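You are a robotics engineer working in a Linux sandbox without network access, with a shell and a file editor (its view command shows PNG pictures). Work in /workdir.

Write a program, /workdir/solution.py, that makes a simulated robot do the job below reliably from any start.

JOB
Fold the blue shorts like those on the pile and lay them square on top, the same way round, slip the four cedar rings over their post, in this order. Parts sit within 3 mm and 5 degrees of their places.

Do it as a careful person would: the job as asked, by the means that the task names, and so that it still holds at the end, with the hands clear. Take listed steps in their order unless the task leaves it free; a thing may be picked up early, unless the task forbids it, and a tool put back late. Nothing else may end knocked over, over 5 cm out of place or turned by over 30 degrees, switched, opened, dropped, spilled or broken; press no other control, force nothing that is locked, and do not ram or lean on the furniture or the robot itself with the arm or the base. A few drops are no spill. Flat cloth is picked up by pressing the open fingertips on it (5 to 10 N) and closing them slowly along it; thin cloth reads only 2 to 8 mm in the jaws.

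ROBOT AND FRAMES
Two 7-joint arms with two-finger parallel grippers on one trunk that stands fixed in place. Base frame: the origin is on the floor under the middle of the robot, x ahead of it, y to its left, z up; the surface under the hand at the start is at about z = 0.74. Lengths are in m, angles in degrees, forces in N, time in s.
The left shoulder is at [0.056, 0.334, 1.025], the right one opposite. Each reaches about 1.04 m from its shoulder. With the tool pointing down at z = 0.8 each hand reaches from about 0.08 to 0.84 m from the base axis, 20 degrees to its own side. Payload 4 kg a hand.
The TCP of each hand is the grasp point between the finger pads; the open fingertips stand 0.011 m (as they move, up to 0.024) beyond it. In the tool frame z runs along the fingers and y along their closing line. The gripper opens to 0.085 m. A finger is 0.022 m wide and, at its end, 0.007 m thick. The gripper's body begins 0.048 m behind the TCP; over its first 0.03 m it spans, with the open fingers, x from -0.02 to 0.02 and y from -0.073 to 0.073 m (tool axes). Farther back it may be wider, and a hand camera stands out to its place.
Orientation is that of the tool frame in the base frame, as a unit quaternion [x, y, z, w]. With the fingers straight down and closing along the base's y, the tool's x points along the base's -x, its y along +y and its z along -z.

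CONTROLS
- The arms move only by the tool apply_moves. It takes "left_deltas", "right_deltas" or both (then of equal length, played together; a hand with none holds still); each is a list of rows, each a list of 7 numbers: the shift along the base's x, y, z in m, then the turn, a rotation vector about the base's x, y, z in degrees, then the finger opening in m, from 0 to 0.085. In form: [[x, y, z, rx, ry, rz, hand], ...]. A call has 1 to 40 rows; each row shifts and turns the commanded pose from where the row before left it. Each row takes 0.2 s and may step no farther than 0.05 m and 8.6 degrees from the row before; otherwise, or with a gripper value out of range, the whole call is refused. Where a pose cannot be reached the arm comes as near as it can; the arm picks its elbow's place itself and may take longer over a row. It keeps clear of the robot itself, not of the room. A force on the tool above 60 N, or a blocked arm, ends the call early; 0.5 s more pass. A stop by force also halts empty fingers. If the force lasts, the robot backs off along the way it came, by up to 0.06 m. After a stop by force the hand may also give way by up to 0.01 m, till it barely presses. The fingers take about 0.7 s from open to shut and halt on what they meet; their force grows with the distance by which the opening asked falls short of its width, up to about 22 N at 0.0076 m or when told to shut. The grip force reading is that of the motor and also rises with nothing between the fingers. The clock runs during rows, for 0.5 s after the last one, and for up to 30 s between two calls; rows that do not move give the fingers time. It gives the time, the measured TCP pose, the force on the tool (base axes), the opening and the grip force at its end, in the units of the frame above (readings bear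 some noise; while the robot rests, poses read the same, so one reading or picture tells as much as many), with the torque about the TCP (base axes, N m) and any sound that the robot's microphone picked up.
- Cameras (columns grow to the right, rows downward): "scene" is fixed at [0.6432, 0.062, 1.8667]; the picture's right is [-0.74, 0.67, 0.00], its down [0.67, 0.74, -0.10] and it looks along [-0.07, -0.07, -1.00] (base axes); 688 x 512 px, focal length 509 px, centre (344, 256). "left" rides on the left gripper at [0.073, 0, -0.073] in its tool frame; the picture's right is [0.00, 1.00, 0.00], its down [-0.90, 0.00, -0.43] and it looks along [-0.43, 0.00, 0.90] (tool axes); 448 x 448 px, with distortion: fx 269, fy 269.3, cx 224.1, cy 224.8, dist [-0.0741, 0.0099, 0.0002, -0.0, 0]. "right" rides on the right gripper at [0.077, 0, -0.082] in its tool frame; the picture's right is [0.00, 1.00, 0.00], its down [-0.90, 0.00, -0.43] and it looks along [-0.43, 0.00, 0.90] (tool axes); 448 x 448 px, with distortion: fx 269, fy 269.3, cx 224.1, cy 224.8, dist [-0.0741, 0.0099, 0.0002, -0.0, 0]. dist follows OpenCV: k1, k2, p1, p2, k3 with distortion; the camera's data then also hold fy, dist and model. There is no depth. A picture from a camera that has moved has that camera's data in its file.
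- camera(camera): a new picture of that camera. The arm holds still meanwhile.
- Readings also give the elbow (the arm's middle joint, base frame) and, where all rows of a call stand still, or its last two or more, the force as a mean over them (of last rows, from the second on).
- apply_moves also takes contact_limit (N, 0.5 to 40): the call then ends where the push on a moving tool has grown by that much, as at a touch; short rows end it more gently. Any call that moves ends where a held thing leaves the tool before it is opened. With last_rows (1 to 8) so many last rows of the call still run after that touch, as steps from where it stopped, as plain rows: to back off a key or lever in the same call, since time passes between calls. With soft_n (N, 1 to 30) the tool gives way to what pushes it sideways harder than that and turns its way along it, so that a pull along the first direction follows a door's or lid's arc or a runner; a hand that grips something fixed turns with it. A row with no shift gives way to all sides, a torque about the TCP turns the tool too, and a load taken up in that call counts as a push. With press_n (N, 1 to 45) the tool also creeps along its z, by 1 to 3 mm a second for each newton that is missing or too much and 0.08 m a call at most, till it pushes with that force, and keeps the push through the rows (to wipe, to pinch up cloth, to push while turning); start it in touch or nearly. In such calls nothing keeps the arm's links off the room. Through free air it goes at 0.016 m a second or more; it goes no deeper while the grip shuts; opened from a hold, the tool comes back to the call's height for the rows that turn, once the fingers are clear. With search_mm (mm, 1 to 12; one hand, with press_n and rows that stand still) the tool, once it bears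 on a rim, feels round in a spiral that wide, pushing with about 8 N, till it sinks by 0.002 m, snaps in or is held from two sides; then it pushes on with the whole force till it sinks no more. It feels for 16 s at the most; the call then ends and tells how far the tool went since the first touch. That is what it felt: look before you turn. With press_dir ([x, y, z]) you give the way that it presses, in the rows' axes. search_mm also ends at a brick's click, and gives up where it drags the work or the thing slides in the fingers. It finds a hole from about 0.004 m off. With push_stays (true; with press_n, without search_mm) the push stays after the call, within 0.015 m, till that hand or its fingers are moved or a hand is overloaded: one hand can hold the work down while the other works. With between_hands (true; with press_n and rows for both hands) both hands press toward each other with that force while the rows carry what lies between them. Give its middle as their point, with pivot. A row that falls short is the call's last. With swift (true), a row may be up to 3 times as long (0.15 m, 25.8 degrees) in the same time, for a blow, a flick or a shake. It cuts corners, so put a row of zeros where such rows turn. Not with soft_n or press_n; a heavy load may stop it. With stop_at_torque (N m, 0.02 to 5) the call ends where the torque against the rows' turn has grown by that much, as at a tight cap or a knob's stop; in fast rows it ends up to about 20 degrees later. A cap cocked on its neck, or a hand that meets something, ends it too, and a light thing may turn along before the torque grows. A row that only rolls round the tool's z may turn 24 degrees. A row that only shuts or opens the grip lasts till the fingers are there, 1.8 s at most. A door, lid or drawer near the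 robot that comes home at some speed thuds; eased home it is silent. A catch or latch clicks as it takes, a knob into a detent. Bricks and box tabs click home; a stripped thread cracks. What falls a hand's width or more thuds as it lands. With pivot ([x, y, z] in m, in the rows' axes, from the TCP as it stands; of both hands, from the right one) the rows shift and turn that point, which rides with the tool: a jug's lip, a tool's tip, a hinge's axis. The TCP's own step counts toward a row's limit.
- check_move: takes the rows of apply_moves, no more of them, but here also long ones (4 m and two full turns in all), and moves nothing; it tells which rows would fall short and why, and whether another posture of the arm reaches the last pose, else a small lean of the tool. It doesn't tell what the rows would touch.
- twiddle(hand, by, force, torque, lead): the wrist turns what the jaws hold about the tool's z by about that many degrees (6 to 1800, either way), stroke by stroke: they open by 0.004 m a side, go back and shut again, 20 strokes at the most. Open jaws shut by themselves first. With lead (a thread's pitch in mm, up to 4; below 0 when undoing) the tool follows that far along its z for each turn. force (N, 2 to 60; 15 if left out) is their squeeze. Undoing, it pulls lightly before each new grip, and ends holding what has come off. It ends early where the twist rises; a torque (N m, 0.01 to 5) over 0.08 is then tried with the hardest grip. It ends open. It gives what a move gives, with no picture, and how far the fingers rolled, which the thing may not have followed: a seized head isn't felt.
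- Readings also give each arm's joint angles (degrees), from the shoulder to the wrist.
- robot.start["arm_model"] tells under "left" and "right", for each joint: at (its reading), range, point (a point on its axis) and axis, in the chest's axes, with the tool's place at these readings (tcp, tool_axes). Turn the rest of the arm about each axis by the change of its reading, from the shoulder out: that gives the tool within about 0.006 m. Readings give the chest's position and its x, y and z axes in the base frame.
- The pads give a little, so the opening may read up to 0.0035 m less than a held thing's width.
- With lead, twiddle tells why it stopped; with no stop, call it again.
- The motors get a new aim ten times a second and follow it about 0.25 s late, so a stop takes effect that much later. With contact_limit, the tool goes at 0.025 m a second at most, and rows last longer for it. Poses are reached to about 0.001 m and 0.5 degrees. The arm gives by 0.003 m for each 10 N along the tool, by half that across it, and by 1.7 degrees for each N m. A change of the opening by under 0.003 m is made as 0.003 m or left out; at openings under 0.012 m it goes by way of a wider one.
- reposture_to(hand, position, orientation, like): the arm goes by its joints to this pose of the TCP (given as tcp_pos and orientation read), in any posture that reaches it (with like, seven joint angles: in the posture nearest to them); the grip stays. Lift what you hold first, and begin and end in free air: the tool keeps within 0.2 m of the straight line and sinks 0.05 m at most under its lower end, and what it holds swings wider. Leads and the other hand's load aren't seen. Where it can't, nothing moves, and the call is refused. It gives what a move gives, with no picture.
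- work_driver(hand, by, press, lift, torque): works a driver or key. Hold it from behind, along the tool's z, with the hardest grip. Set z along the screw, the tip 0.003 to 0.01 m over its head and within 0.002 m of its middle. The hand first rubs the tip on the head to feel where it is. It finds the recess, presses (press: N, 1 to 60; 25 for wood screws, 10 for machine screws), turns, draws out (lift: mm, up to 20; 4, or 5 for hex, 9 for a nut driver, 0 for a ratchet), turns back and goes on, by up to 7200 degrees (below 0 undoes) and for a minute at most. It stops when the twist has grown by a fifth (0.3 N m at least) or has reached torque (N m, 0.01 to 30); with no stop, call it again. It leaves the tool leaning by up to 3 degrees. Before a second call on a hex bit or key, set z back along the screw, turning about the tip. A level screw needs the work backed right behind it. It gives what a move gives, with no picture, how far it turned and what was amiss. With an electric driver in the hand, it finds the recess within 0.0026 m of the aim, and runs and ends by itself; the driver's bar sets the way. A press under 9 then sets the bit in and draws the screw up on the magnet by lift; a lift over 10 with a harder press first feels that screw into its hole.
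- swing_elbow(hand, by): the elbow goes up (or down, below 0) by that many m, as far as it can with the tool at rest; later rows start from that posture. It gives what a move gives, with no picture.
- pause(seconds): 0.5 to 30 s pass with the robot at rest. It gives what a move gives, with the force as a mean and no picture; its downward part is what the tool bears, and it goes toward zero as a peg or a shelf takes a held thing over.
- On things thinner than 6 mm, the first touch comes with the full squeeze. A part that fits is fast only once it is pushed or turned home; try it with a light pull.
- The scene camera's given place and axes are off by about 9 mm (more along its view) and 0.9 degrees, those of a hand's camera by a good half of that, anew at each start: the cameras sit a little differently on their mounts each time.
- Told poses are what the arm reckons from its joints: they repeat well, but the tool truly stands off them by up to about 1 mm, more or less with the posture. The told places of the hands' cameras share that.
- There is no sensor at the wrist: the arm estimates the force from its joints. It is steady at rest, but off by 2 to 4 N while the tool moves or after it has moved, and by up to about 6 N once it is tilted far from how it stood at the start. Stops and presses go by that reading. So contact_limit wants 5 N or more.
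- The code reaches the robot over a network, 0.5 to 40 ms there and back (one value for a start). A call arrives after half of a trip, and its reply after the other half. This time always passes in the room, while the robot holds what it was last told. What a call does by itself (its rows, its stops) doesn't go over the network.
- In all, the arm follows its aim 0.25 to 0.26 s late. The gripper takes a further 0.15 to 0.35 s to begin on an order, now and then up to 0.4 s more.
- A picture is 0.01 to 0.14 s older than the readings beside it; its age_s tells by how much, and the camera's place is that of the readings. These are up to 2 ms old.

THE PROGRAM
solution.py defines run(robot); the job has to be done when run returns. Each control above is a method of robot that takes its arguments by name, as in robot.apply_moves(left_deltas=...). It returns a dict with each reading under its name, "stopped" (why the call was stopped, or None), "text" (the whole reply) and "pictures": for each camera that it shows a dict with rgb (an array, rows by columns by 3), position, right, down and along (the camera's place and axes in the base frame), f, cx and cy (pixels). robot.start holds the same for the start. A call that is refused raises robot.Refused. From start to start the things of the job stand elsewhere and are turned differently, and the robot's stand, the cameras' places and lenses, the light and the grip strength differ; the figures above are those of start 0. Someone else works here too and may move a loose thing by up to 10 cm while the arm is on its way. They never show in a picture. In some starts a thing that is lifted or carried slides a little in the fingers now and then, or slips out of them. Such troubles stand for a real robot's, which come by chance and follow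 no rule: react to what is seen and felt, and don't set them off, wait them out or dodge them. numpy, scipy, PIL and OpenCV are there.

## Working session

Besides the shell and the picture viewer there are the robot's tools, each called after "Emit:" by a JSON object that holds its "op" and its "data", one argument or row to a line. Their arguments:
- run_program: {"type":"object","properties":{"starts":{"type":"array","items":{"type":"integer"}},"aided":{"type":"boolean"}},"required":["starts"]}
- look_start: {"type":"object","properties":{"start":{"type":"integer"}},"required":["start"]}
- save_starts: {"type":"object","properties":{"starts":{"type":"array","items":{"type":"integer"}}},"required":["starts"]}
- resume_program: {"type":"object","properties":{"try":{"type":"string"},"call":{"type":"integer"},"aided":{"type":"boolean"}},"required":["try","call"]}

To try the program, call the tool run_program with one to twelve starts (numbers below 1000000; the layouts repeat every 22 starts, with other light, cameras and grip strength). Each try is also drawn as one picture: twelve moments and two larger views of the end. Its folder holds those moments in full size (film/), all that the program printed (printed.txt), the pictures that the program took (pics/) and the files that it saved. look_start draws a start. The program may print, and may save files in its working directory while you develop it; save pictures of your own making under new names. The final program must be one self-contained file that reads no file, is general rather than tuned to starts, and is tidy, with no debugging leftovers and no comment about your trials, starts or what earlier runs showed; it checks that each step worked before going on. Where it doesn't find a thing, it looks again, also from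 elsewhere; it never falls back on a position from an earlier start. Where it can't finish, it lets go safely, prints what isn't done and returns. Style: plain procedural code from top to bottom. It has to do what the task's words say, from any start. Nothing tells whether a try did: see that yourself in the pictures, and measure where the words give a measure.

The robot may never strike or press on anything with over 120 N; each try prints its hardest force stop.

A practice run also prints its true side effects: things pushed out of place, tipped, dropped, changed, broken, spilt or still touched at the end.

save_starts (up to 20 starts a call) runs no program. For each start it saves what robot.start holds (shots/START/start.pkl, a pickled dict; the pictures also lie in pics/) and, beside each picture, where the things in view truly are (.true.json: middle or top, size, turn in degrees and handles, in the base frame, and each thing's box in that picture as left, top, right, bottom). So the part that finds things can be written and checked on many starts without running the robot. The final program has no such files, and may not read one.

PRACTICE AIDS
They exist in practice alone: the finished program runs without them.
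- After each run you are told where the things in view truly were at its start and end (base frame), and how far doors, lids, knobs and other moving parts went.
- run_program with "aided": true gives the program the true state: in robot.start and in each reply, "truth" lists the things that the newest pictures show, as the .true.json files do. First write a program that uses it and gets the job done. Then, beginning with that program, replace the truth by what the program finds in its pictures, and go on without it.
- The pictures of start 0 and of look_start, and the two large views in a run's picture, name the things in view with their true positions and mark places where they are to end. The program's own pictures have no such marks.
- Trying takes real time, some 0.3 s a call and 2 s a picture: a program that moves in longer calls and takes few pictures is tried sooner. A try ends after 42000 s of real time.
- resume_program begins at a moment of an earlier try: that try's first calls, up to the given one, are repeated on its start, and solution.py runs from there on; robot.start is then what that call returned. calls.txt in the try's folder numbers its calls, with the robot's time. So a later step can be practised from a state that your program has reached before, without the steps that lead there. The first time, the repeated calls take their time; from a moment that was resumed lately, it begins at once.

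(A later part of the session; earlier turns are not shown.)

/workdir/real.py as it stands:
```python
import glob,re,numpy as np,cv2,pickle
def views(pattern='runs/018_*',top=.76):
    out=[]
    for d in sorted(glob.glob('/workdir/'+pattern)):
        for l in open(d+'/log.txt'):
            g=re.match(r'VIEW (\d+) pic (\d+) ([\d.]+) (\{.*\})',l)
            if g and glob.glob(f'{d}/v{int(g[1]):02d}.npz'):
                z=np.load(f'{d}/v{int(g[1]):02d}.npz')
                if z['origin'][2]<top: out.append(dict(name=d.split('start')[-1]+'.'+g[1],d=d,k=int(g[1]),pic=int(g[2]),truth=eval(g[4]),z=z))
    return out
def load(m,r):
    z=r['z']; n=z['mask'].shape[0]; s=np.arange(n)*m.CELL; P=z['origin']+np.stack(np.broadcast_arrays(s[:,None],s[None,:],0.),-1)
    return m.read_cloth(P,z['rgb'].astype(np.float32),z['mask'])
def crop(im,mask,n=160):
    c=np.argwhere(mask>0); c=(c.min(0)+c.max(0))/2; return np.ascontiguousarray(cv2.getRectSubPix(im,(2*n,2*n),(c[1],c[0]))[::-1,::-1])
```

```bash
cd /workdir && wc -l lab.py x6.py sim.py world.py dry.py plans.py fake.py cloth.py real.py && cat lab.py x6.py world.py dry.py plans.py
```

```text
   39 lab.py
   23 x6.py
  101 sim.py
  102 world.py
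   16 dry.py
   25 plans.py
   31 fake.py
  129 cloth.py
   15 real.py
  481 total
from sim import *
from multiprocessing import Pool
KINDS=[dict(bend=.02,mu=.5,squash=1),dict(bend=.022,mu=.3,squash=.3),dict(bend=.026,mu=.6,squash=.5),dict(bend=.03,mu=.35,squash=1)]
_M={}
def lab(kind,st=6):
    m,w=setup(st,**KINDS[kind]); w.quiet=True; w.c.box(0,(0,0,.64),(1,0,0),(3,3,.1)); return m,w
def put(w,x,o,a):
    """place a stored state (canonical frame: x ahead) """
    l=np.cross(UP,a); w.c.x[:]=o*[1,1,0]+x[:,:1]*a+x[:,1:2]*l+x[:,2:]*UP; w.c.v[:]=0
def get(w,o,a):
    x=w.c.x.astype(float)-o*[1,1,0]; return np.c_[x@a,x@np.cross(UP,a),x[:,2]]
def cached(name,f):
    p=f'/workdir/cache/{name}.pkl'; os.makedirs('/workdir/cache',exist_ok=True)
    if not os.path.exists(p): pickle.dump(f(),open(p,'wb'))
    return pickle.load(open(p,'rb'))
def view(m,w,half=.45):
    c=w.c.x.mean(0).astype(float); P=m.grid(m.at(c,.745),half,m.CELL); mask=np.zeros(P.shape[:2],np.uint8); q=np.round((w.c.x[:,:2]-P[0,0,:2])/m.CELL*8).astype(np.int32)[:,::-1]
    for t in w.c.T: cv2.fillConvexPoly(mask,q[t],1,8,3)
    return m.read_cloth(P,np.zeros(P.shape,np.float32),mask)
def strip(kind):
    def f():
        m,w=lab(kind); D=m.unit(np.array([.392,.92,0])); N=np.array([.56,-.126,.745]); w.c.flat(N,D); w.c.settle(); m.now['halving']={h:m.plan_halving(h) for h in m.HANDS}
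        m.halve(*m.halving_grips(N,[w.mark(.467,.055),w.mark(.467,-.055)])); o,a,_=m.fit_shape(view(m,w),m.HALVED,[m.heading(w.mark(.28,0)-w.mark(0,0))]); return get(w,o,a)
    return cached(f'strip{kind}',f)
def judge(m,w,o=None,a=None):
    v=view(m,w,.35)
    if o is None: o,a,_=m.fit_shape(v,m.FOLDED,[m.heading(w.mark(0,0)-w.mark(.24,0))])
    T=m.placed(m.evenly(m.PILE,.004),o,a); short=m.sample(v,'distance',T).max(); x=get(w,o,a); poly=np.float32(m.PILE*[1e3,-1e3])
    out=max(-cv2.pointPolygonTest(poly,(float(p[0]),float(p[1])),True) for p in x[:,:2]*1e3)/1e3
    e=np.array([-x[:,0].min(),x[:,0].max()-.26,x[:,1].max(),-x[:,1].min()-.294]); return dict(short=short,out=out,edges=e,top=x[:,2].max(),rough=np.percentile(x[:,2],90))
def txt(j): return f"s{j['short']*100:.1f} o{j['out']*100:.1f} z{j['top']*100-74:.1f} "+','.join(f'{e*100:.0f}' for e in j['edges'])
def pmap(f,jobs):
    with Pool(2) as p: return p.map(f,jobs,1)
def packet(kind):
    def f():
        x=strip(kind); m,w=lab(kind); o,a=np.array([.35,.22,.74]),np.array([1.,0,0]); put(w,x,o,a); m.fold_across(view(m,w),o,a); o,a,_=m.fit_shape(view(m,w),m.FOLDED,[0]); return get(w,o,a)
    return cached(f'packet{kind}',f)
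def setpile(w,o,a):
    l=np.cross(UP,a); w.pile=(o*[1,1,0],a); w.m.now['pile']=(o,a); w.c.box(1,w.pile[0]+a*.13-l*.093+.74*UP,a,(.13,.093,.031),.004); w.c.box(2,w.pile[0]+a*.095-l*.145+.74*UP,a,(.095,.145,.03),.004)
# spread, halve, flip, stack in the local model
from lab import *
from fake import truth0
import traceback
def job(A):
    st,kind,steps=A; m,w=setup(st,**KINDS[kind]); m.STEPS=steps; m.now['halving']={h:m.plan_halving(h) for h in m.HANDS}; m.now['spreading']={h:m.plan_spreading(h) for h in m.HANDS}
    c,p,f=min((m.plan_opening(h,.45) for h in m.HANDS),key=lambda c:c[0]); d=f; w.c.flat(p-.45*f,d); w.c.settle(); m.now['shorts']=np.array([m.at(w.c.x.mean(0),.74)])
    ims=[w.shot(f'{st} k{kind}',size=150)]; out=[]; t=time.time(); fl=m.find_legs; n=[0]
    def once(*a): n[0]+=1; return fl(*a) if n[0]>1 else None
    m.find_legs=once
    def wrap(n):
        f=getattr(m,n)
        def g(*a):
            t0=w.simt; k=len(out); r=f(*a)
            if len(out)==k: out.append(f'{n[:6]}({w.simt-t0:.0f})'); ims.append(w.shot(n[:5]+(' '+txt(judge(m,w,*m.now['pile'])) if n=='stack' else ''),size=150,pile=n=='stack',half=.22 if n in('stack','fold_across') else .33))
            return r
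        setattr(m,n,g)
    for q in ('open_out','spread','halve','fold_across','stack','take_up','fetch'): wrap(q)
    try: r=m.fold_shorts()
    except Exception: r=traceback.format_exc()
    print(A,r,*out,w.warn,f'cpu {time.time()-t:.0f}',txt(judge(m,w,*m.now['pile'])) if r is True else '',flush=True); ims=ims[:1]+ims[1:][-5:]; return np.hstack(ims+[ims[0]*0]*(6-len(ims)))
if __name__=='__main__':
    grid(pmap(job,[(int(s),3-k%2,3) for k,s in enumerate(sys.argv[1:])]),2)
# a drawn stand-in world, for dry runs of the whole program
import sys,os,pickle,json,glob,importlib.util,time,numpy as np,cv2
from scipy.spatial.transform import Rotation as Rot
from fake import Fake,module,truth0
from util import loadpic,ortho
TAB={5:(0,.42),12:(0,.42),18:(0,.42),0:(0,.43),1:(0,.46),2:(44,.56),3:(-45,.516),4:(0,.416),6:(0,.42),7:(44,.52),8:(0,.42),9:(0,.46),10:(-45,.504),11:(0,.42),13:(45,.568),14:(45,.5),15:(0,.42),16:(0,.42),17:(0,.42),19:(0,.42),20:(-45,.516),21:(0,.42)}
PILES=pickle.load(open('/workdir/piles.pkl','rb'))
def sprite(run,k,origin,hd,flip=False):
    p=loadpic(sorted(glob.glob(f'/workdir/runs/{run}/pics/*scene.png'))[k]); im=ortho(p,origin,.6,.002,.745,hd); f=im.astype(float)
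    m=((f[...,2]-f[...,0])/(f.sum(-1)+20)>.08).astype(np.uint8); n,l,st,_=cv2.connectedComponentsWithStats(cv2.morphologyEx(m,cv2.MORPH_OPEN,np.ones((7,7)))); m=l==1+st[1:,4].argmax() if k>1 else l==l[300,300]
    return (im[:,::-1],m[:,::-1]) if flip else (im,m)
SPR={'heap':sprite('015_start11',1,(.687,-.011),0),'open':sprite('015_start231',3,(.53,0),180),'flat':sprite('015_start11',5,(.745,-.12),-90)}
class World(Fake):
    def __init__(s,st,m):
        super().__init__(st); s.m=m; T=truth0(st); a,d=TAB[st]; s.A=m.way(a); s.L=m.leftward(s.A); heap=m.at(np.array([t for t in T if t['name']=='blue shorts'][0]['centre']))
        s.O=s.A*d+s.L*(heap@s.L); s.cloth=('heap',heap,s.A); s.pile=(m.at(np.r_[PILES[st][0][:2],0]),m.way(PILES[st][1])); s.rings=[]
        for t in T:
            if t['name']=='ring post': s.post=m.at(np.array(t['centre']),.7475)
            if t['name']=='cedar ring' and all(m.span(np.array(t['centre']),r)>.01 for r in s.rings): s.rings.append(m.at(np.array(t['centre']),.7475))
        for u,v in ((.06,-.3),(.07,.5),(.45,.3),(.06,-.55)):
            p=m.at(s.O+s.A*u+s.L*v,.7475)
            if len(s.rings)<4 and all(m.span(p,r)>.1 for r in s.rings+[s.post]): s.rings.append(p)
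        s.held={}; s.warn={}; s.op={'left':.085,'right':.085}; s.pics=0
        s.mount={h:np.random.RandomState(st+k).randn(6)*[.003,.003,.012,.006,.006,.006] for k,h in enumerate(m.HANDS)}
        u,v=np.meshgrid(np.arange(448)+.5,np.arange(448)+.5); p=s.start['pictures']['left']; s.rays={}
        for h in m.HANDS:
            p=s.start['pictures'][h]; K=np.array([[p['f'],0,p['cx']],[0,p['fy'],p['cy']],[0,0,1]]); xy=cv2.undistortPoints(np.dstack([u,v]).reshape(-1,1,2),K,np.array(p['dist'])).reshape(448,448,2); s.rays[h]=np.dstack([xy,np.ones((448,448))])
    def pose(s,h): return np.array(s.r[h+'_tcp_pos']),Rot.from_quat(s.r[h+'_orientation'])
    def flag(s,kind,v):
        who=[f.function for f in __import__('inspect').stack(0) if f.function in ('open_out','spread','halve','fold_across','stack','shift','thread','calibrate','look','scan','fetch','take_up','slide')][-1:]
        k=(kind,*who); s.warn[k]=round(max(s.warn.get(k,0),float(v)),3)
        if kind!='j7': s.m.log('WARN',k,float(v),*[(s.pose(h)[0],round(s.m.lean_of(s.pose(h)[1])),round(s.m.yaw_of(s.pose(h)[1]))) for h in s.m.HANDS])
    def check(s):
        m=s.m; pts={}
        for h in m.HANDS:
            p,R=s.pose(h); sl=m.slack(h,p,R); z=R.apply(m.UP)
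            if sl<-.008: s.flag('reach',-sl)
            low=.74-(p[2]-m.hangs_below(R,s.op[h]))
            if low>.006 and m.depth_in(p,s.O,s.A,(0,.72),(-.8,.8)): s.flag('low',low)
            if (p-s.O)@s.A>.65: s.flag('wall',(p-s.O)@s.A)
            if abs(m.posture(h,p,R)[6])>165: s.flag('j7',abs(m.posture(h,p,R)[6]))
            w=p-.3095*z; e=m.shoulder(h)+m.elbow_for(w-m.shoulder(h)); pts[h]=np.vstack([np.linspace(p-.03*z,w,6),np.linspace(w,e,5)])
        d=np.linalg.norm(pts['left'][:,None]-pts['right'],axis=-1).min()
        if d<.15: s.flag('close',.15-d)
    def apply_moves(s,left_deltas=None,right_deltas=None,**kw):
        m=s.m; D={h:d for h,d in (('left',left_deltas),('right',right_deltas)) if d}; assert len({len(d) for d in D.values()})==1 and len(list(D.values())[0])<=40
        for k in range(len(list(D.values())[0])):
            t=s.r['time_s']; Fake.apply_moves(s,**{h+'_deltas':[d[k]] for h,d in D.items()}); s.r['time_s']=t+.2
            for h,d in D.items():
                p,R=s.pose(h); g=s.op[h]=d[k][6]
                if h in s.held:
                    o,off,w=s.held[h]
                    if o is not None: o[:]=p+R.apply(off)
                    if g>w+.003: del s.held[h]
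                else:
                    for o,w,z in [(r,.042,0) for r in s.rings]+[(s.post,.011,.055)]:
                        if g<w and np.linalg.norm(o+z*m.UP-p)<.03: s.held[h]=(o,R.inv().apply(o-p),w)
                    if g<.006 and h not in s.held: s.held[h]=(None,0,.006)
                s.r[h+'_finger_gap']=s.held[h][2] if h in s.held else g
            s.check()
        s.r['time_s']=round(s.r['time_s']+.5,1); return s.r
    def reposture_to(s,**k):
        r=Fake.reposture_to(s,**k); s.check(); return r
    def camera(s,camera):
        m=s.m; pic=dict(s.start['pictures'][camera]); s.pics+=1
        if camera!='scene':
            p,R=s.pose(camera); ax=R.apply([[0,1,0],[-.9018,0,-.432],[-.432,0,.9018]]); pic.update(position=p+R.apply([.075,0,-.078]),right=ax[0],down=ax[1],along=ax[2])
            eye,ax=m.mounted(dict(pic,camera=camera),s.mount[camera]); ray=(s.rays[camera]@ax).astype(np.float32); ray[...,2]=np.minimum(ray[...,2],-.01)
            hit=lambda z: eye+ray*((z-eye[2])/ray[...,2:]); im=np.zeros((448,448,3),np.uint8)+np.uint8([110,112,115]); P=hit(.74)
            im[m.depth_in(P,s.O,s.A,(0,.72),(-.8,.8))>0]=(215,205,185)
            def poly(shape,o,a,zs):
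                if eye[2]<.8: return
                for z in zs:
                    Q=m.at(m.placed(m.evenly(shape,.01),m.at(o),a),z); c=(Q-eye)@ax.T
                    if c[:,2].min()<.03 or abs(c[:,:2]/c[:,2:]).max()>2: continue
                    uv=cv2.projectPoints(c,np.zeros(3),np.zeros(3),np.array([[pic['f'],0,pic['cx']],[0,pic['fy'],pic['cy']],[0,0,1]]),np.array(pic['dist']))[0]-.5
                    cv2.fillPoly(im,[np.round(uv*16).astype(np.int32)],col,cv2.LINE_AA,4)
            col=(75,100,160); poly(m.PILE,*s.pile,(.74,.755,.77)); kind,o,a=s.cloth
            if kind in SPR:
                P=hit(.745); mx,my=(300-((P-o)@m.leftward(a))/.002-.5).astype(np.float32),(300-((P-o)@a)/.002-.5).astype(np.float32)
                k=cv2.remap(SPR[kind][1].astype(np.uint8),mx,my,cv2.INTER_NEAREST)>0; im[k]=cv2.remap(np.ascontiguousarray(SPR[kind][0]),mx,my,cv2.INTER_LINEAR)[k]
            elif kind!='none': poly(getattr(m,kind),o,a,(.74,.748))
            circ=m.way(np.arange(0,360,10))[:,:2]; col=(205,150,80); poly(circ*.042,s.post,s.A,s.post[2]+np.linspace(-.0075,.0075,4))
            for r in s.rings: col=(160,70,50); poly(circ*.021,r,s.A,r[2]+np.linspace(-.0075,.0075,4))
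            pic['rgb']=cv2.GaussianBlur(im,(0,0),.5)
        return {'pictures':{camera:pic},'text':'','stopped':None}
if __name__=='__main__':
  for st in map(int,sys.argv[1:]):
    d=f'/tmp/x_start{st}'; os.system(f'rm -rf {d}'); os.makedirs(d); os.chdir(d); m=module(); w=World(st,m); t=time.time(); out=[]
    def wrap(name,after):
        f=getattr(m,name)
        def g(*a):
            r=f(*a); after(*a); return r
        setattr(m,name,g)
    def laid(lead,plan,width,lengths):
        c,p,f=plan; p=m.at(p); kind='HALVED' if min(lengths.values())<.3 else {'heap':'open'}.get(w.cloth[0],'flat')
        w.cloth=(kind,p+f*.01+m.leftward(f)*.23,-m.leftward(f)) if kind=='HALVED' else (kind,p,f)
        out.append(f"{kind}:{lead[0]} c{c:.2f} u{(p-w.O)@w.A:.2f} v{(p-w.O)@w.L:.2f} h{m.wrap(m.heading(f)-m.heading(w.A)):.0f}")
    wrap('lay',laid); wrap('fold_across',lambda v,o,a:setattr(w,'cloth',('FOLDED',o+a*.265,a))); wrap('stack',lambda *a:setattr(w,'cloth',('none',0,0)))
    wrap('drag',lambda p,g:(out.append('drag'),setattr(w,'cloth',(w.cloth[0],w.cloth[1]+m.at(g-p),w.cloth[2]))))
    m.run(w)
    print(st,*out,sep=' | '); print('   ',w.warn,'rings',[round(float(m.span(r,w.post))*1000,1) for r in w.rings],'pile',np.round(m.span(m.now['pile'][0],w.pile[0]),4),f"t={w.r['time_s']} pics={w.pics} cpu={time.time()-t:.0f}",flush=True)
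# whole program incl. survey, in the local model
import sys; sys.path.insert(0,'/workdir')
from lab import *
from fake import truth0
def job(st):
    d=f'/tmp/x_start{st}'; os.system(f'rm -rf {d}'); os.makedirs(d); os.chdir(d)
    m=module(); w=Sim(st,m,**KINDS[3]); x=pickle.load(open('/workdir/cache/heap3_3.pkl','rb')); put(w,x,m.at(np.array([t for t in truth0(st) if t['name']=='blue shorts'][0]['centre'])),w.A); m.STEPS=5
    fs=m.find_shorts; n=[0]
    def find(*a):
        n[0]+=1
        if n[0]==2: c,p,f=min(m.now['spreading'].values(),key=lambda c:c[0]); w.c.flat(p,-f); w.c.settle()
        return fs(*a)
    m.find_shorts=find; sl=m.slide
    def slide(*a): w.wipe=True; sl(*a); w.wipe=False; w.att[a[0]].clear()
    m.slide=slide; m.run(w); print(st,w.warn)
pmap(job,[int(a) for a in sys.argv[1:]])
import sys,numpy as np,cv2,pickle,time
from fake import module,truth0,Fake
from world import TAB,PILES
from multiprocessing import Pool
FLAT=np.array([(0,-.178),(.04,-.185),(.26,-.27),(.46,-.285),(.46,-.03),(.28,0),(.46,.03),(.46,.285),(.26,.27),(.04,.185),(0,.178)])
def setup(st):
    m=module(); m.begin(Fake(st)); T=truth0(st); a,d=TAB[st]; A=m.way(a); L=m.leftward(A); heap=m.at(np.array([t for t in T if t['name']=='blue shorts'][0]['centre']))
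    m.now.update(table=(m.at(A*d+L*(heap@L),.74),A),pile=(m.at(np.r_[PILES[st][0][:2],0],.74),m.way(PILES[st][1])),things=[]); return m,heap
def job(st):
    m,heap=setup(st); im=np.full((270,330,3),255,np.uint8); S=170; t=time.time()
    px=lambda P: np.round(np.c_[165-np.atleast_2d(P)[:,1]*S,245-np.atleast_2d(P)[:,0]*S]).astype(np.int32)
    def poly(P,c): cv2.polylines(im,[px(P)],True,c,1,cv2.LINE_AA)
    poly(np.array([m.on_table(u,v) for u,v in ((0,-.8),(0,.8),(.72,.8),(.72,-.8))]),(0,0,0)); poly(m.placed(m.PILE,*m.now['pile']),(200,0,0))
    for h in m.HANDS: cv2.circle(im,tuple(px(m.shoulder(h))[0]),int(.95*S),(200,200,200)); cv2.circle(im,tuple(px(m.shoulder(h))[0]),3,(0,0,0),-1)
    m.now['shorts']=m.at(heap,.74)+m.way(np.arange(0,360,1.))*[.14,.14,0]+np.outer(m.way(np.arange(0,360,1.))@m.leftward(m.now['table'][1]),m.leftward(m.now['table'][1]))*.025; poly(m.now['shorts'],(150,150,150))
    home=m.now['pile']; B=m.now['pile']=m.choose_berth(); m.plan_folding(); H=m.now['halving']; Sp=m.now['spreading']; Op={h:m.plan_opening(h,.45) for h in m.HANDS}
    c,p,f=min(Sp.values(),key=lambda x:x[0]); poly(m.placed(FLAT,p,-f),(0,150,0))
    lead=min(m.HANDS,key=lambda h:m.halving_cost(h,p+.02*f,p-.42*f)+H[h][0]); hc=m.halving_cost(lead,p+.02*f,p-.42*f); c,p,f=H[lead]; a=m.way(m.heading(f)-90+6); strip=m.placed(m.HALVED,p+.027*m.leftward(a),a); poly(strip,(0,0,255)); poly(m.placed(m.PILE,*B),(255,150,0))
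    cv2.putText(im,f"{st} hems {lead}",(5,15),0,.5,(0,0,0))
    return im,' | '.join([f'{st:2d}']+[f"{n} "+' '.join(f"{h[0]}{D[h][0]:.2f}" for h in D) for n,D in (('half',H),('spread',Sp),('open',Op))])+f" | hgrip {hc:.2f} cross {m.crossing_cost(p,p-.24*m.leftward(a)*-1*-1):.2f} stack {m.stacking_cost(B):.2f} move {m.span(m.placed(m.PILE_MIDDLE,*B),m.placed(m.PILE_MIDDLE,*home)):.2f} {m.wrap(m.heading(B[1])-PILES[st][1]):.0f} cpu {time.time()-t:.1f}"
if __name__=='__main__':
  with Pool(2) as p: R=p.map(job,map(int,sys.argv[1:]))
  ims=[r[0] for r in R]; print(*[r[1] for r in R],sep='\n')
  while len(ims)%4: ims.append(ims[0]*0+255)
  cv2.imwrite('v/a.png',np.vstack([np.hstack(ims[k:k+4]) for k in range(0,len(ims),4)]))
```

```bash
cd /workdir && cat sim.py fake.py real.py ed.py
```

```text
# stand-in world with my own cloth model, driven by the real program
import sys,os,time,pickle,numpy as np,cv2
from scipy.spatial.transform import Rotation as Rot
import cloth as C
from world import World,PILES,TAB
from fake import Fake,module
UP=np.array([0,0,1.])
class Sim(World):
    def __init__(s,st,m,**kw):
        super().__init__(st,m); s.cloth=('none',0,0); s.c=C.Cloth(**kw); s.att={h:{} for h in m.HANDS}; s.awake=0; s.film=[]; s.filming=0; s.simt=0; s.toponly=False; s.quiet=False
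        s.c.box(0,s.O+s.A*.36+.64*UP,s.A,(.36,.8,.1)); o,a=s.pile; l=m.leftward(a)
        s.c.box(1,o+a*.13-l*.093+.74*UP,a,(.13,.093,.031),.004); s.c.box(2,o+a*.095-l*.145+.74*UP,a,(.095,.145,.03),.004)
        s.cur={h:s.state(h) for h in m.HANDS}; s.hist={h:[] for h in m.HANDS}
    def flag(s,kind,v):
        kind=kind+':'+''.join([f.function for f in __import__('inspect').stack(0) if f.function in ('open_out','spread','halve','fold_across','stack','look','fetch','take_up','slide')][:1])
        if not s.quiet: s.warn[kind]=round(max(s.warn.get(kind,0),float(v)),3)
    def state(s,h):
        """fingertip frames as 14 numbers"""
        p,R=s.pose(h); g=s.op[h]; M=R.as_matrix(); t=p+M[:,2]*s.m.tip_length(g); return np.r_[t,M.T.ravel(),g]
    def tips(s,q):
        M=q[3:12].reshape(3,3); return [q[:3]+k*(max(q[12],s.wad)/2+.001)*M[1] for k in (1,-1)],M
    wad=.008; inner=True; rim=np.float32([(0,.179),(.04,.181),(.13,.229),(.265,.264),(.467,.293),(.467,.055),(.285,0),(.467,-.055),(.467,-.293),(.265,-.264),(.13,-.229),(.04,-.181),(0,-.179)])*1e3
    def advance(s,goal,T):
        c=s.c; n=int(round(T/.008)); first=dict(s.cur)
        for h in goal: s.hist[h]=s.hist[h][-30:] or [first[h]]*30
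        for j in range(n):
            att=[]
            for h in goal:
                H=s.hist[h]; H.append(first[h]+(goal[h]-first[h])*(j+1)/n); a,b=np.mean(H[-26:-1],0),np.mean(H[-25:],0); A=s.att[h]
                if b[12]>a[12]+1e-6 and b[12]>.012 and A and a[12]>s.least[h]+.004: A.clear()
                ta,Ma=s.tips(a); tb,Mb=s.tips(b)
                for f in (0,1):
                    low=tb[f]-Mb[0]*.01*np.clip(4*Mb[0,2],-1,1)
                    if f not in A and (b[12]>.008 or s.wipe and f==0) and (b[12]<a[12]-1e-6 or abs(b[12]-a[12])<1e-7 and np.linalg.norm((b-a)[:2])>2e-4 and low[2]<s.floor(low)+.003) and low[2]<s.floor(low)+.012:
                        pts=[]
                        for u in ((-.009,0,.009) if abs(Mb[0,2])<.3 else np.array([.01,.003])*-np.sign(Mb[0,2])):
                            hit=c.under(tb[f]+u*Mb[0]); hit=hit[-1:] if s.toponly else hit
                            pts+=[[k,w,Mb@(c.at(k,w)-tb[f]),np.array([u,0,-.001-.0022*i])] for i,(k,w,z) in enumerate(hit)]
                        if pts: A[f]=pts; s.least=getattr(s,'least',{}); s.least[h]=b[12]
                    if f==1 and len(A)==2 and A[0] and A[1] and not getattr(s,'seen',{}).get(h) is A[1]:
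                        s.seen={**getattr(s,'seen',{}),h:A[1]}; uv=[np.mean([w@c.uv[c.T[k]] for k,w,_,_ in A[g][-1:]],0) for g in (0,1)]
                        d=[cv2.pointPolygonTest(s.rim,(float(u[0]*1e3),float(u[1]*1e3)),True) for u in uv]
                        if not (min(uv[0][0],uv[1][0])>.3 and uv[0][1]*uv[1][1]<0): A[int(np.argmin(d)) if not s.inner else int(np.argmax([np.linalg.norm(t-c.x.mean(0)) for t in tb]))]=[]
                    if f in A and (b[12]>.05 and tb[f][2]>s.floor(low)+.02 or s.wipe and low[2]>s.floor(low)+.004): del A[f]
                    for pt in A.get(f,()):
                        o=pt[2]; pt[2]=o+np.clip(pt[3]-o,-.0008,.0008); att.append((pt[0],pt[1],ta[f]+o@Ma,tb[f]+pt[2]@Mb))
                if A: s.least[h]=min(s.least[h],b[12])
            if att: s.awake=60
            if s.awake:
                c.step(att); s.simt+=.008
                if j==n-1: s.pull=max([np.linalg.norm(c.at(k,w)-b) for k,w,_,b in att] or [0])
                if not att: s.awake=s.awake-1 if np.percentile(abs(c.v),98)<.01 or s.awake<30 else s.awake-.15; s.awake=max(s.awake,0)
                if s.filming and int(s.simt/s.filming)>len(s.film): s.film.append(c.x.copy())
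        s.cur=dict(goal)
    def floor(s,p):
        o,a=s.pile; return .74+.031*(s.m.depth_in(p,o,a,(0,.26),(-.29,0))>0)
    def check(s):
        World.check(s) if not s.quiet else 0
        g={h:s.state(h) for h in s.m.HANDS}
        if s.jump: s.cur=g; s.hist={h:[] for h in g}
        else: s.advance(g,.2+(5*max(abs(g[h][12]-s.cur[h][12]) for h in g) if max(np.linalg.norm(g[h][:3]-s.cur[h][:3]) for h in g)<.012 else 0))
    jump=False; pull=0; wipe=False
    def apply_moves(s,**k):
        if k.get('contact_limit') and k.get('left_deltas') and k.get('right_deltas'):
            for a,b in zip(k['left_deltas'],k['right_deltas']):
                World.apply_moves(s,left_deltas=[a],right_deltas=[b])
                if s.pull>.0012: break
        else: World.apply_moves(s,**k)
        s.advance(s.cur,.5)
        for h in s.m.HANDS:
            if h in s.held and s.held[h][0] is None: s.r[h+'_finger_gap']=.006 if s.att[h] else 0.
        return s.r
    def reposture_to(s,**k):
        s.jump=True; r=World.reposture_to(s,**k); s.jump=False; s.advance(s.cur,1.5); return r
    def camera(s,camera):
        r=World.camera(s,camera); pic=r['pictures'][camera]; m=s.m
        if camera!='scene':
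            eye,ax=m.mounted(dict(pic,camera=camera),s.mount[camera]); K=np.array([[pic['f'],0,pic['cx']],[0,pic['fy'],pic['cy']],[0,0,1]]); q=(s.c.x-eye)@ax.T
            if q[:,2].min()>.05 and (abs(q[:,:2]/q[:,2:]).max(1)).min()<.95:
                def proj(P):
                    q=(P-eye)@ax.T; xy=np.clip(q[:,:2]/q[:,2:],-1.5,1.5); r=(xy*xy).sum(1,keepdims=True); return xy*(1+pic['dist'][0]*r+pic['dist'][1]*r*r)*K[[0,1],[0,1]]+K[:2,2]-.5
                pic['rgb']=cv2.GaussianBlur(s.c.draw(pic['rgb'],proj,eye),(0,0),.5)
        return r
    def mark(s,u,v):
        d=np.linalg.norm(s.c.uv-[u,v],axis=1); return s.c.x[d<d.min()+1e-6].mean(0).astype(float)
    def shot(s,label='',size=200,half=.33,c=None,pile=False,x=None):
        x=s.c.x.astype(float) if x is None else x; c=(x.min(0)+x.max(0))/2 if c is None else c; im=s.c.top(c,half,size,x)
        if pile: cv2.polylines(im,[np.round(size/2-size/2/half*(s.m.placed(s.m.PILE,*s.pile)[:,1::-1]-c[1::-1])).astype(np.int32)],True,(255,0,0),1)
        im=np.ascontiguousarray(im[...,::-1]); cv2.putText(im,label,(2,11),0,.38,(0,0,200),1,cv2.LINE_AA); return im
    def side(s,look,size=200,half=.33,x=None):
        x=s.c.x.astype(float) if x is None else x; c=(x.min(0)+x.max(0))/2; look=np.asarray(look,float); look/=np.linalg.norm(look); r=np.cross(look,UP); r/=np.linalg.norm(r); d=np.cross(look,r)
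        im=np.zeros((size,size,3),np.uint8)+np.uint8(235); return np.ascontiguousarray(s.c.draw(im,lambda p:size/2+size/2/half*np.c_[(p-c)@r,(p-c)@d],c-50*look,x)[...,::-1])
def setup(st,**kw):
    """program module and world, as after the survey and with rings and post out of the way"""
    m=module(); w=Sim(st,m,**kw); m.log=lambda *a:0; m.begin(w); m.now.update(table=(m.at(w.O,.74),w.A),pile=(m.at(w.pile[0],.74),w.pile[1]),things=[],looked='left',mount=dict(w.mount)); w.rings=[]; w.post=np.array([9,9,0.]); w.c.flat((9,9),(1,0,0))
    for h in m.HANDS: m.rest(h)
    sl=m.slide
    def slide(*a): w.wipe=True; sl(*a); w.wipe=False; w.att[a[0]].clear()
    m.slide=slide
    return m,w
def grid(ims,n): ims=ims+[ims[0]*0]*(-len(ims)%n); cv2.imwrite('/workdir/v/a.png',np.vstack([np.hstack(ims[k:k+n]) for k in range(0,len(ims),n)]))
# dry run with a kinematic stand-in, to catch Python errors before a long batch
import sys,os,pickle,json,glob,importlib.util,numpy as np,copy
from scipy.spatial.transform import Rotation as Rot
class Fake:
    class Refused(Exception): pass
    def __init__(s,st,truth=None):
        s.start=pickle.load(open(f'/workdir/shots/{st}/start.pkl','rb')); s.r={k:v for k,v in s.start.items() if k!='pictures'}; s.truth=truth; s.r['pictures']={}; s.r['text']=''
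    def apply_moves(s,left_deltas=None,right_deltas=None,swift=False,**kw):
        s.r=dict(s.r)
        if left_deltas and right_deltas: assert len(left_deltas)==len(right_deltas)
        for h,D in (('left',left_deltas),('right',right_deltas)):
            if not D: continue
            assert 1<=len(D)<=40
            for d in D:
                assert len(d)==7 and np.isfinite(d).all() and 0<=d[6]<=.085,d
                assert np.linalg.norm(d[:3])<=(.15 if swift else .05)+1e-9,d
                assert np.linalg.norm(d[3:6])<=(25.8 if swift else 8.6),d
                s.r[h+'_tcp_pos']=list(np.array(s.r[h+'_tcp_pos'])+d[:3]); s.r[h+'_orientation']=list((Rot.from_rotvec(d[3:6],degrees=True)*Rot.from_quat(s.r[h+'_orientation'])).as_quat()); s.r[h+'_finger_gap']=max(d[6],.008)
            n=len(D)
        s.r['time_s']=round(s.r['time_s']+.5+.2*n,1); return s.r
    def reposture_to(s,hand,position,orientation,like=None):
        s.r=dict(s.r); s.r[hand+'_tcp_pos']=position; s.r[hand+'_orientation']=orientation; s.r['time_s']+=3; return s.r
    def pause(s,seconds): return s.r
    def camera(s,camera): return {**s.r,'pictures':{camera:s.start['pictures'][camera]},'truth':s.truth() if callable(s.truth) else s.truth}
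def module():
    sp=importlib.util.spec_from_file_location('s','/workdir/solution.py'); m=importlib.util.module_from_spec(sp); sp.loader.exec_module(m); return m
def truth0(st): return [t for f in sorted(glob.glob(f'/workdir/shots/{st}/pics/*.true.json')) for t in json.load(open(f))['things']]
if __name__=='__main__':
    for k in map(int,sys.argv[1:]):
        d=f'/tmp/x_start{k}'; os.system(f'rm -rf {d}'); os.makedirs(d); os.chdir(d)
        module().run(Fake(k%22,truth0(k%22)))
import glob,re,numpy as np,cv2,pickle
def views(pattern='runs/018_*',top=.76):
    out=[]
    for d in sorted(glob.glob('/workdir/'+pattern)):
        for l in open(d+'/log.txt'):
            g=re.match(r'VIEW (\d+) pic (\d+) ([\d.]+) (\{.*\})',l)
            if g and glob.glob(f'{d}/v{int(g[1]):02d}.npz'):
                z=np.load(f'{d}/v{int(g[1]):02d}.npz')
                if z['origin'][2]<top: out.append(dict(name=d.split('start')[-1]+'.'+g[1],d=d,k=int(g[1]),pic=int(g[2]),truth=eval(g[4]),z=z))
    return out
def load(m,r):
    z=r['z']; n=z['mask'].shape[0]; s=np.arange(n)*m.CELL; P=z['origin']+np.stack(np.broadcast_arrays(s[:,None],s[None,:],0.),-1)
    return m.read_cloth(P,z['rgb'].astype(np.float32),z['mask'])
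def crop(im,mask,n=160):
    c=np.argwhere(mask>0); c=(c.min(0)+c.max(0))/2; return np.ascontiguousarray(cv2.getRectSubPix(im,(2*n,2*n),(c[1],c[0]))[::-1,::-1])
def sub(f,a,b):
    s=open(f).read(); assert s.count(a)==1,(f,a,s.count(a)); open(f,'w').write(s.replace(a,b))
def cut(f,first,last,new):
    s=open(f).read(); i=s.index(first); j=s.index(last,i) if last else len(s); open(f,'w').write(s[:i]+new+s[j:])
```

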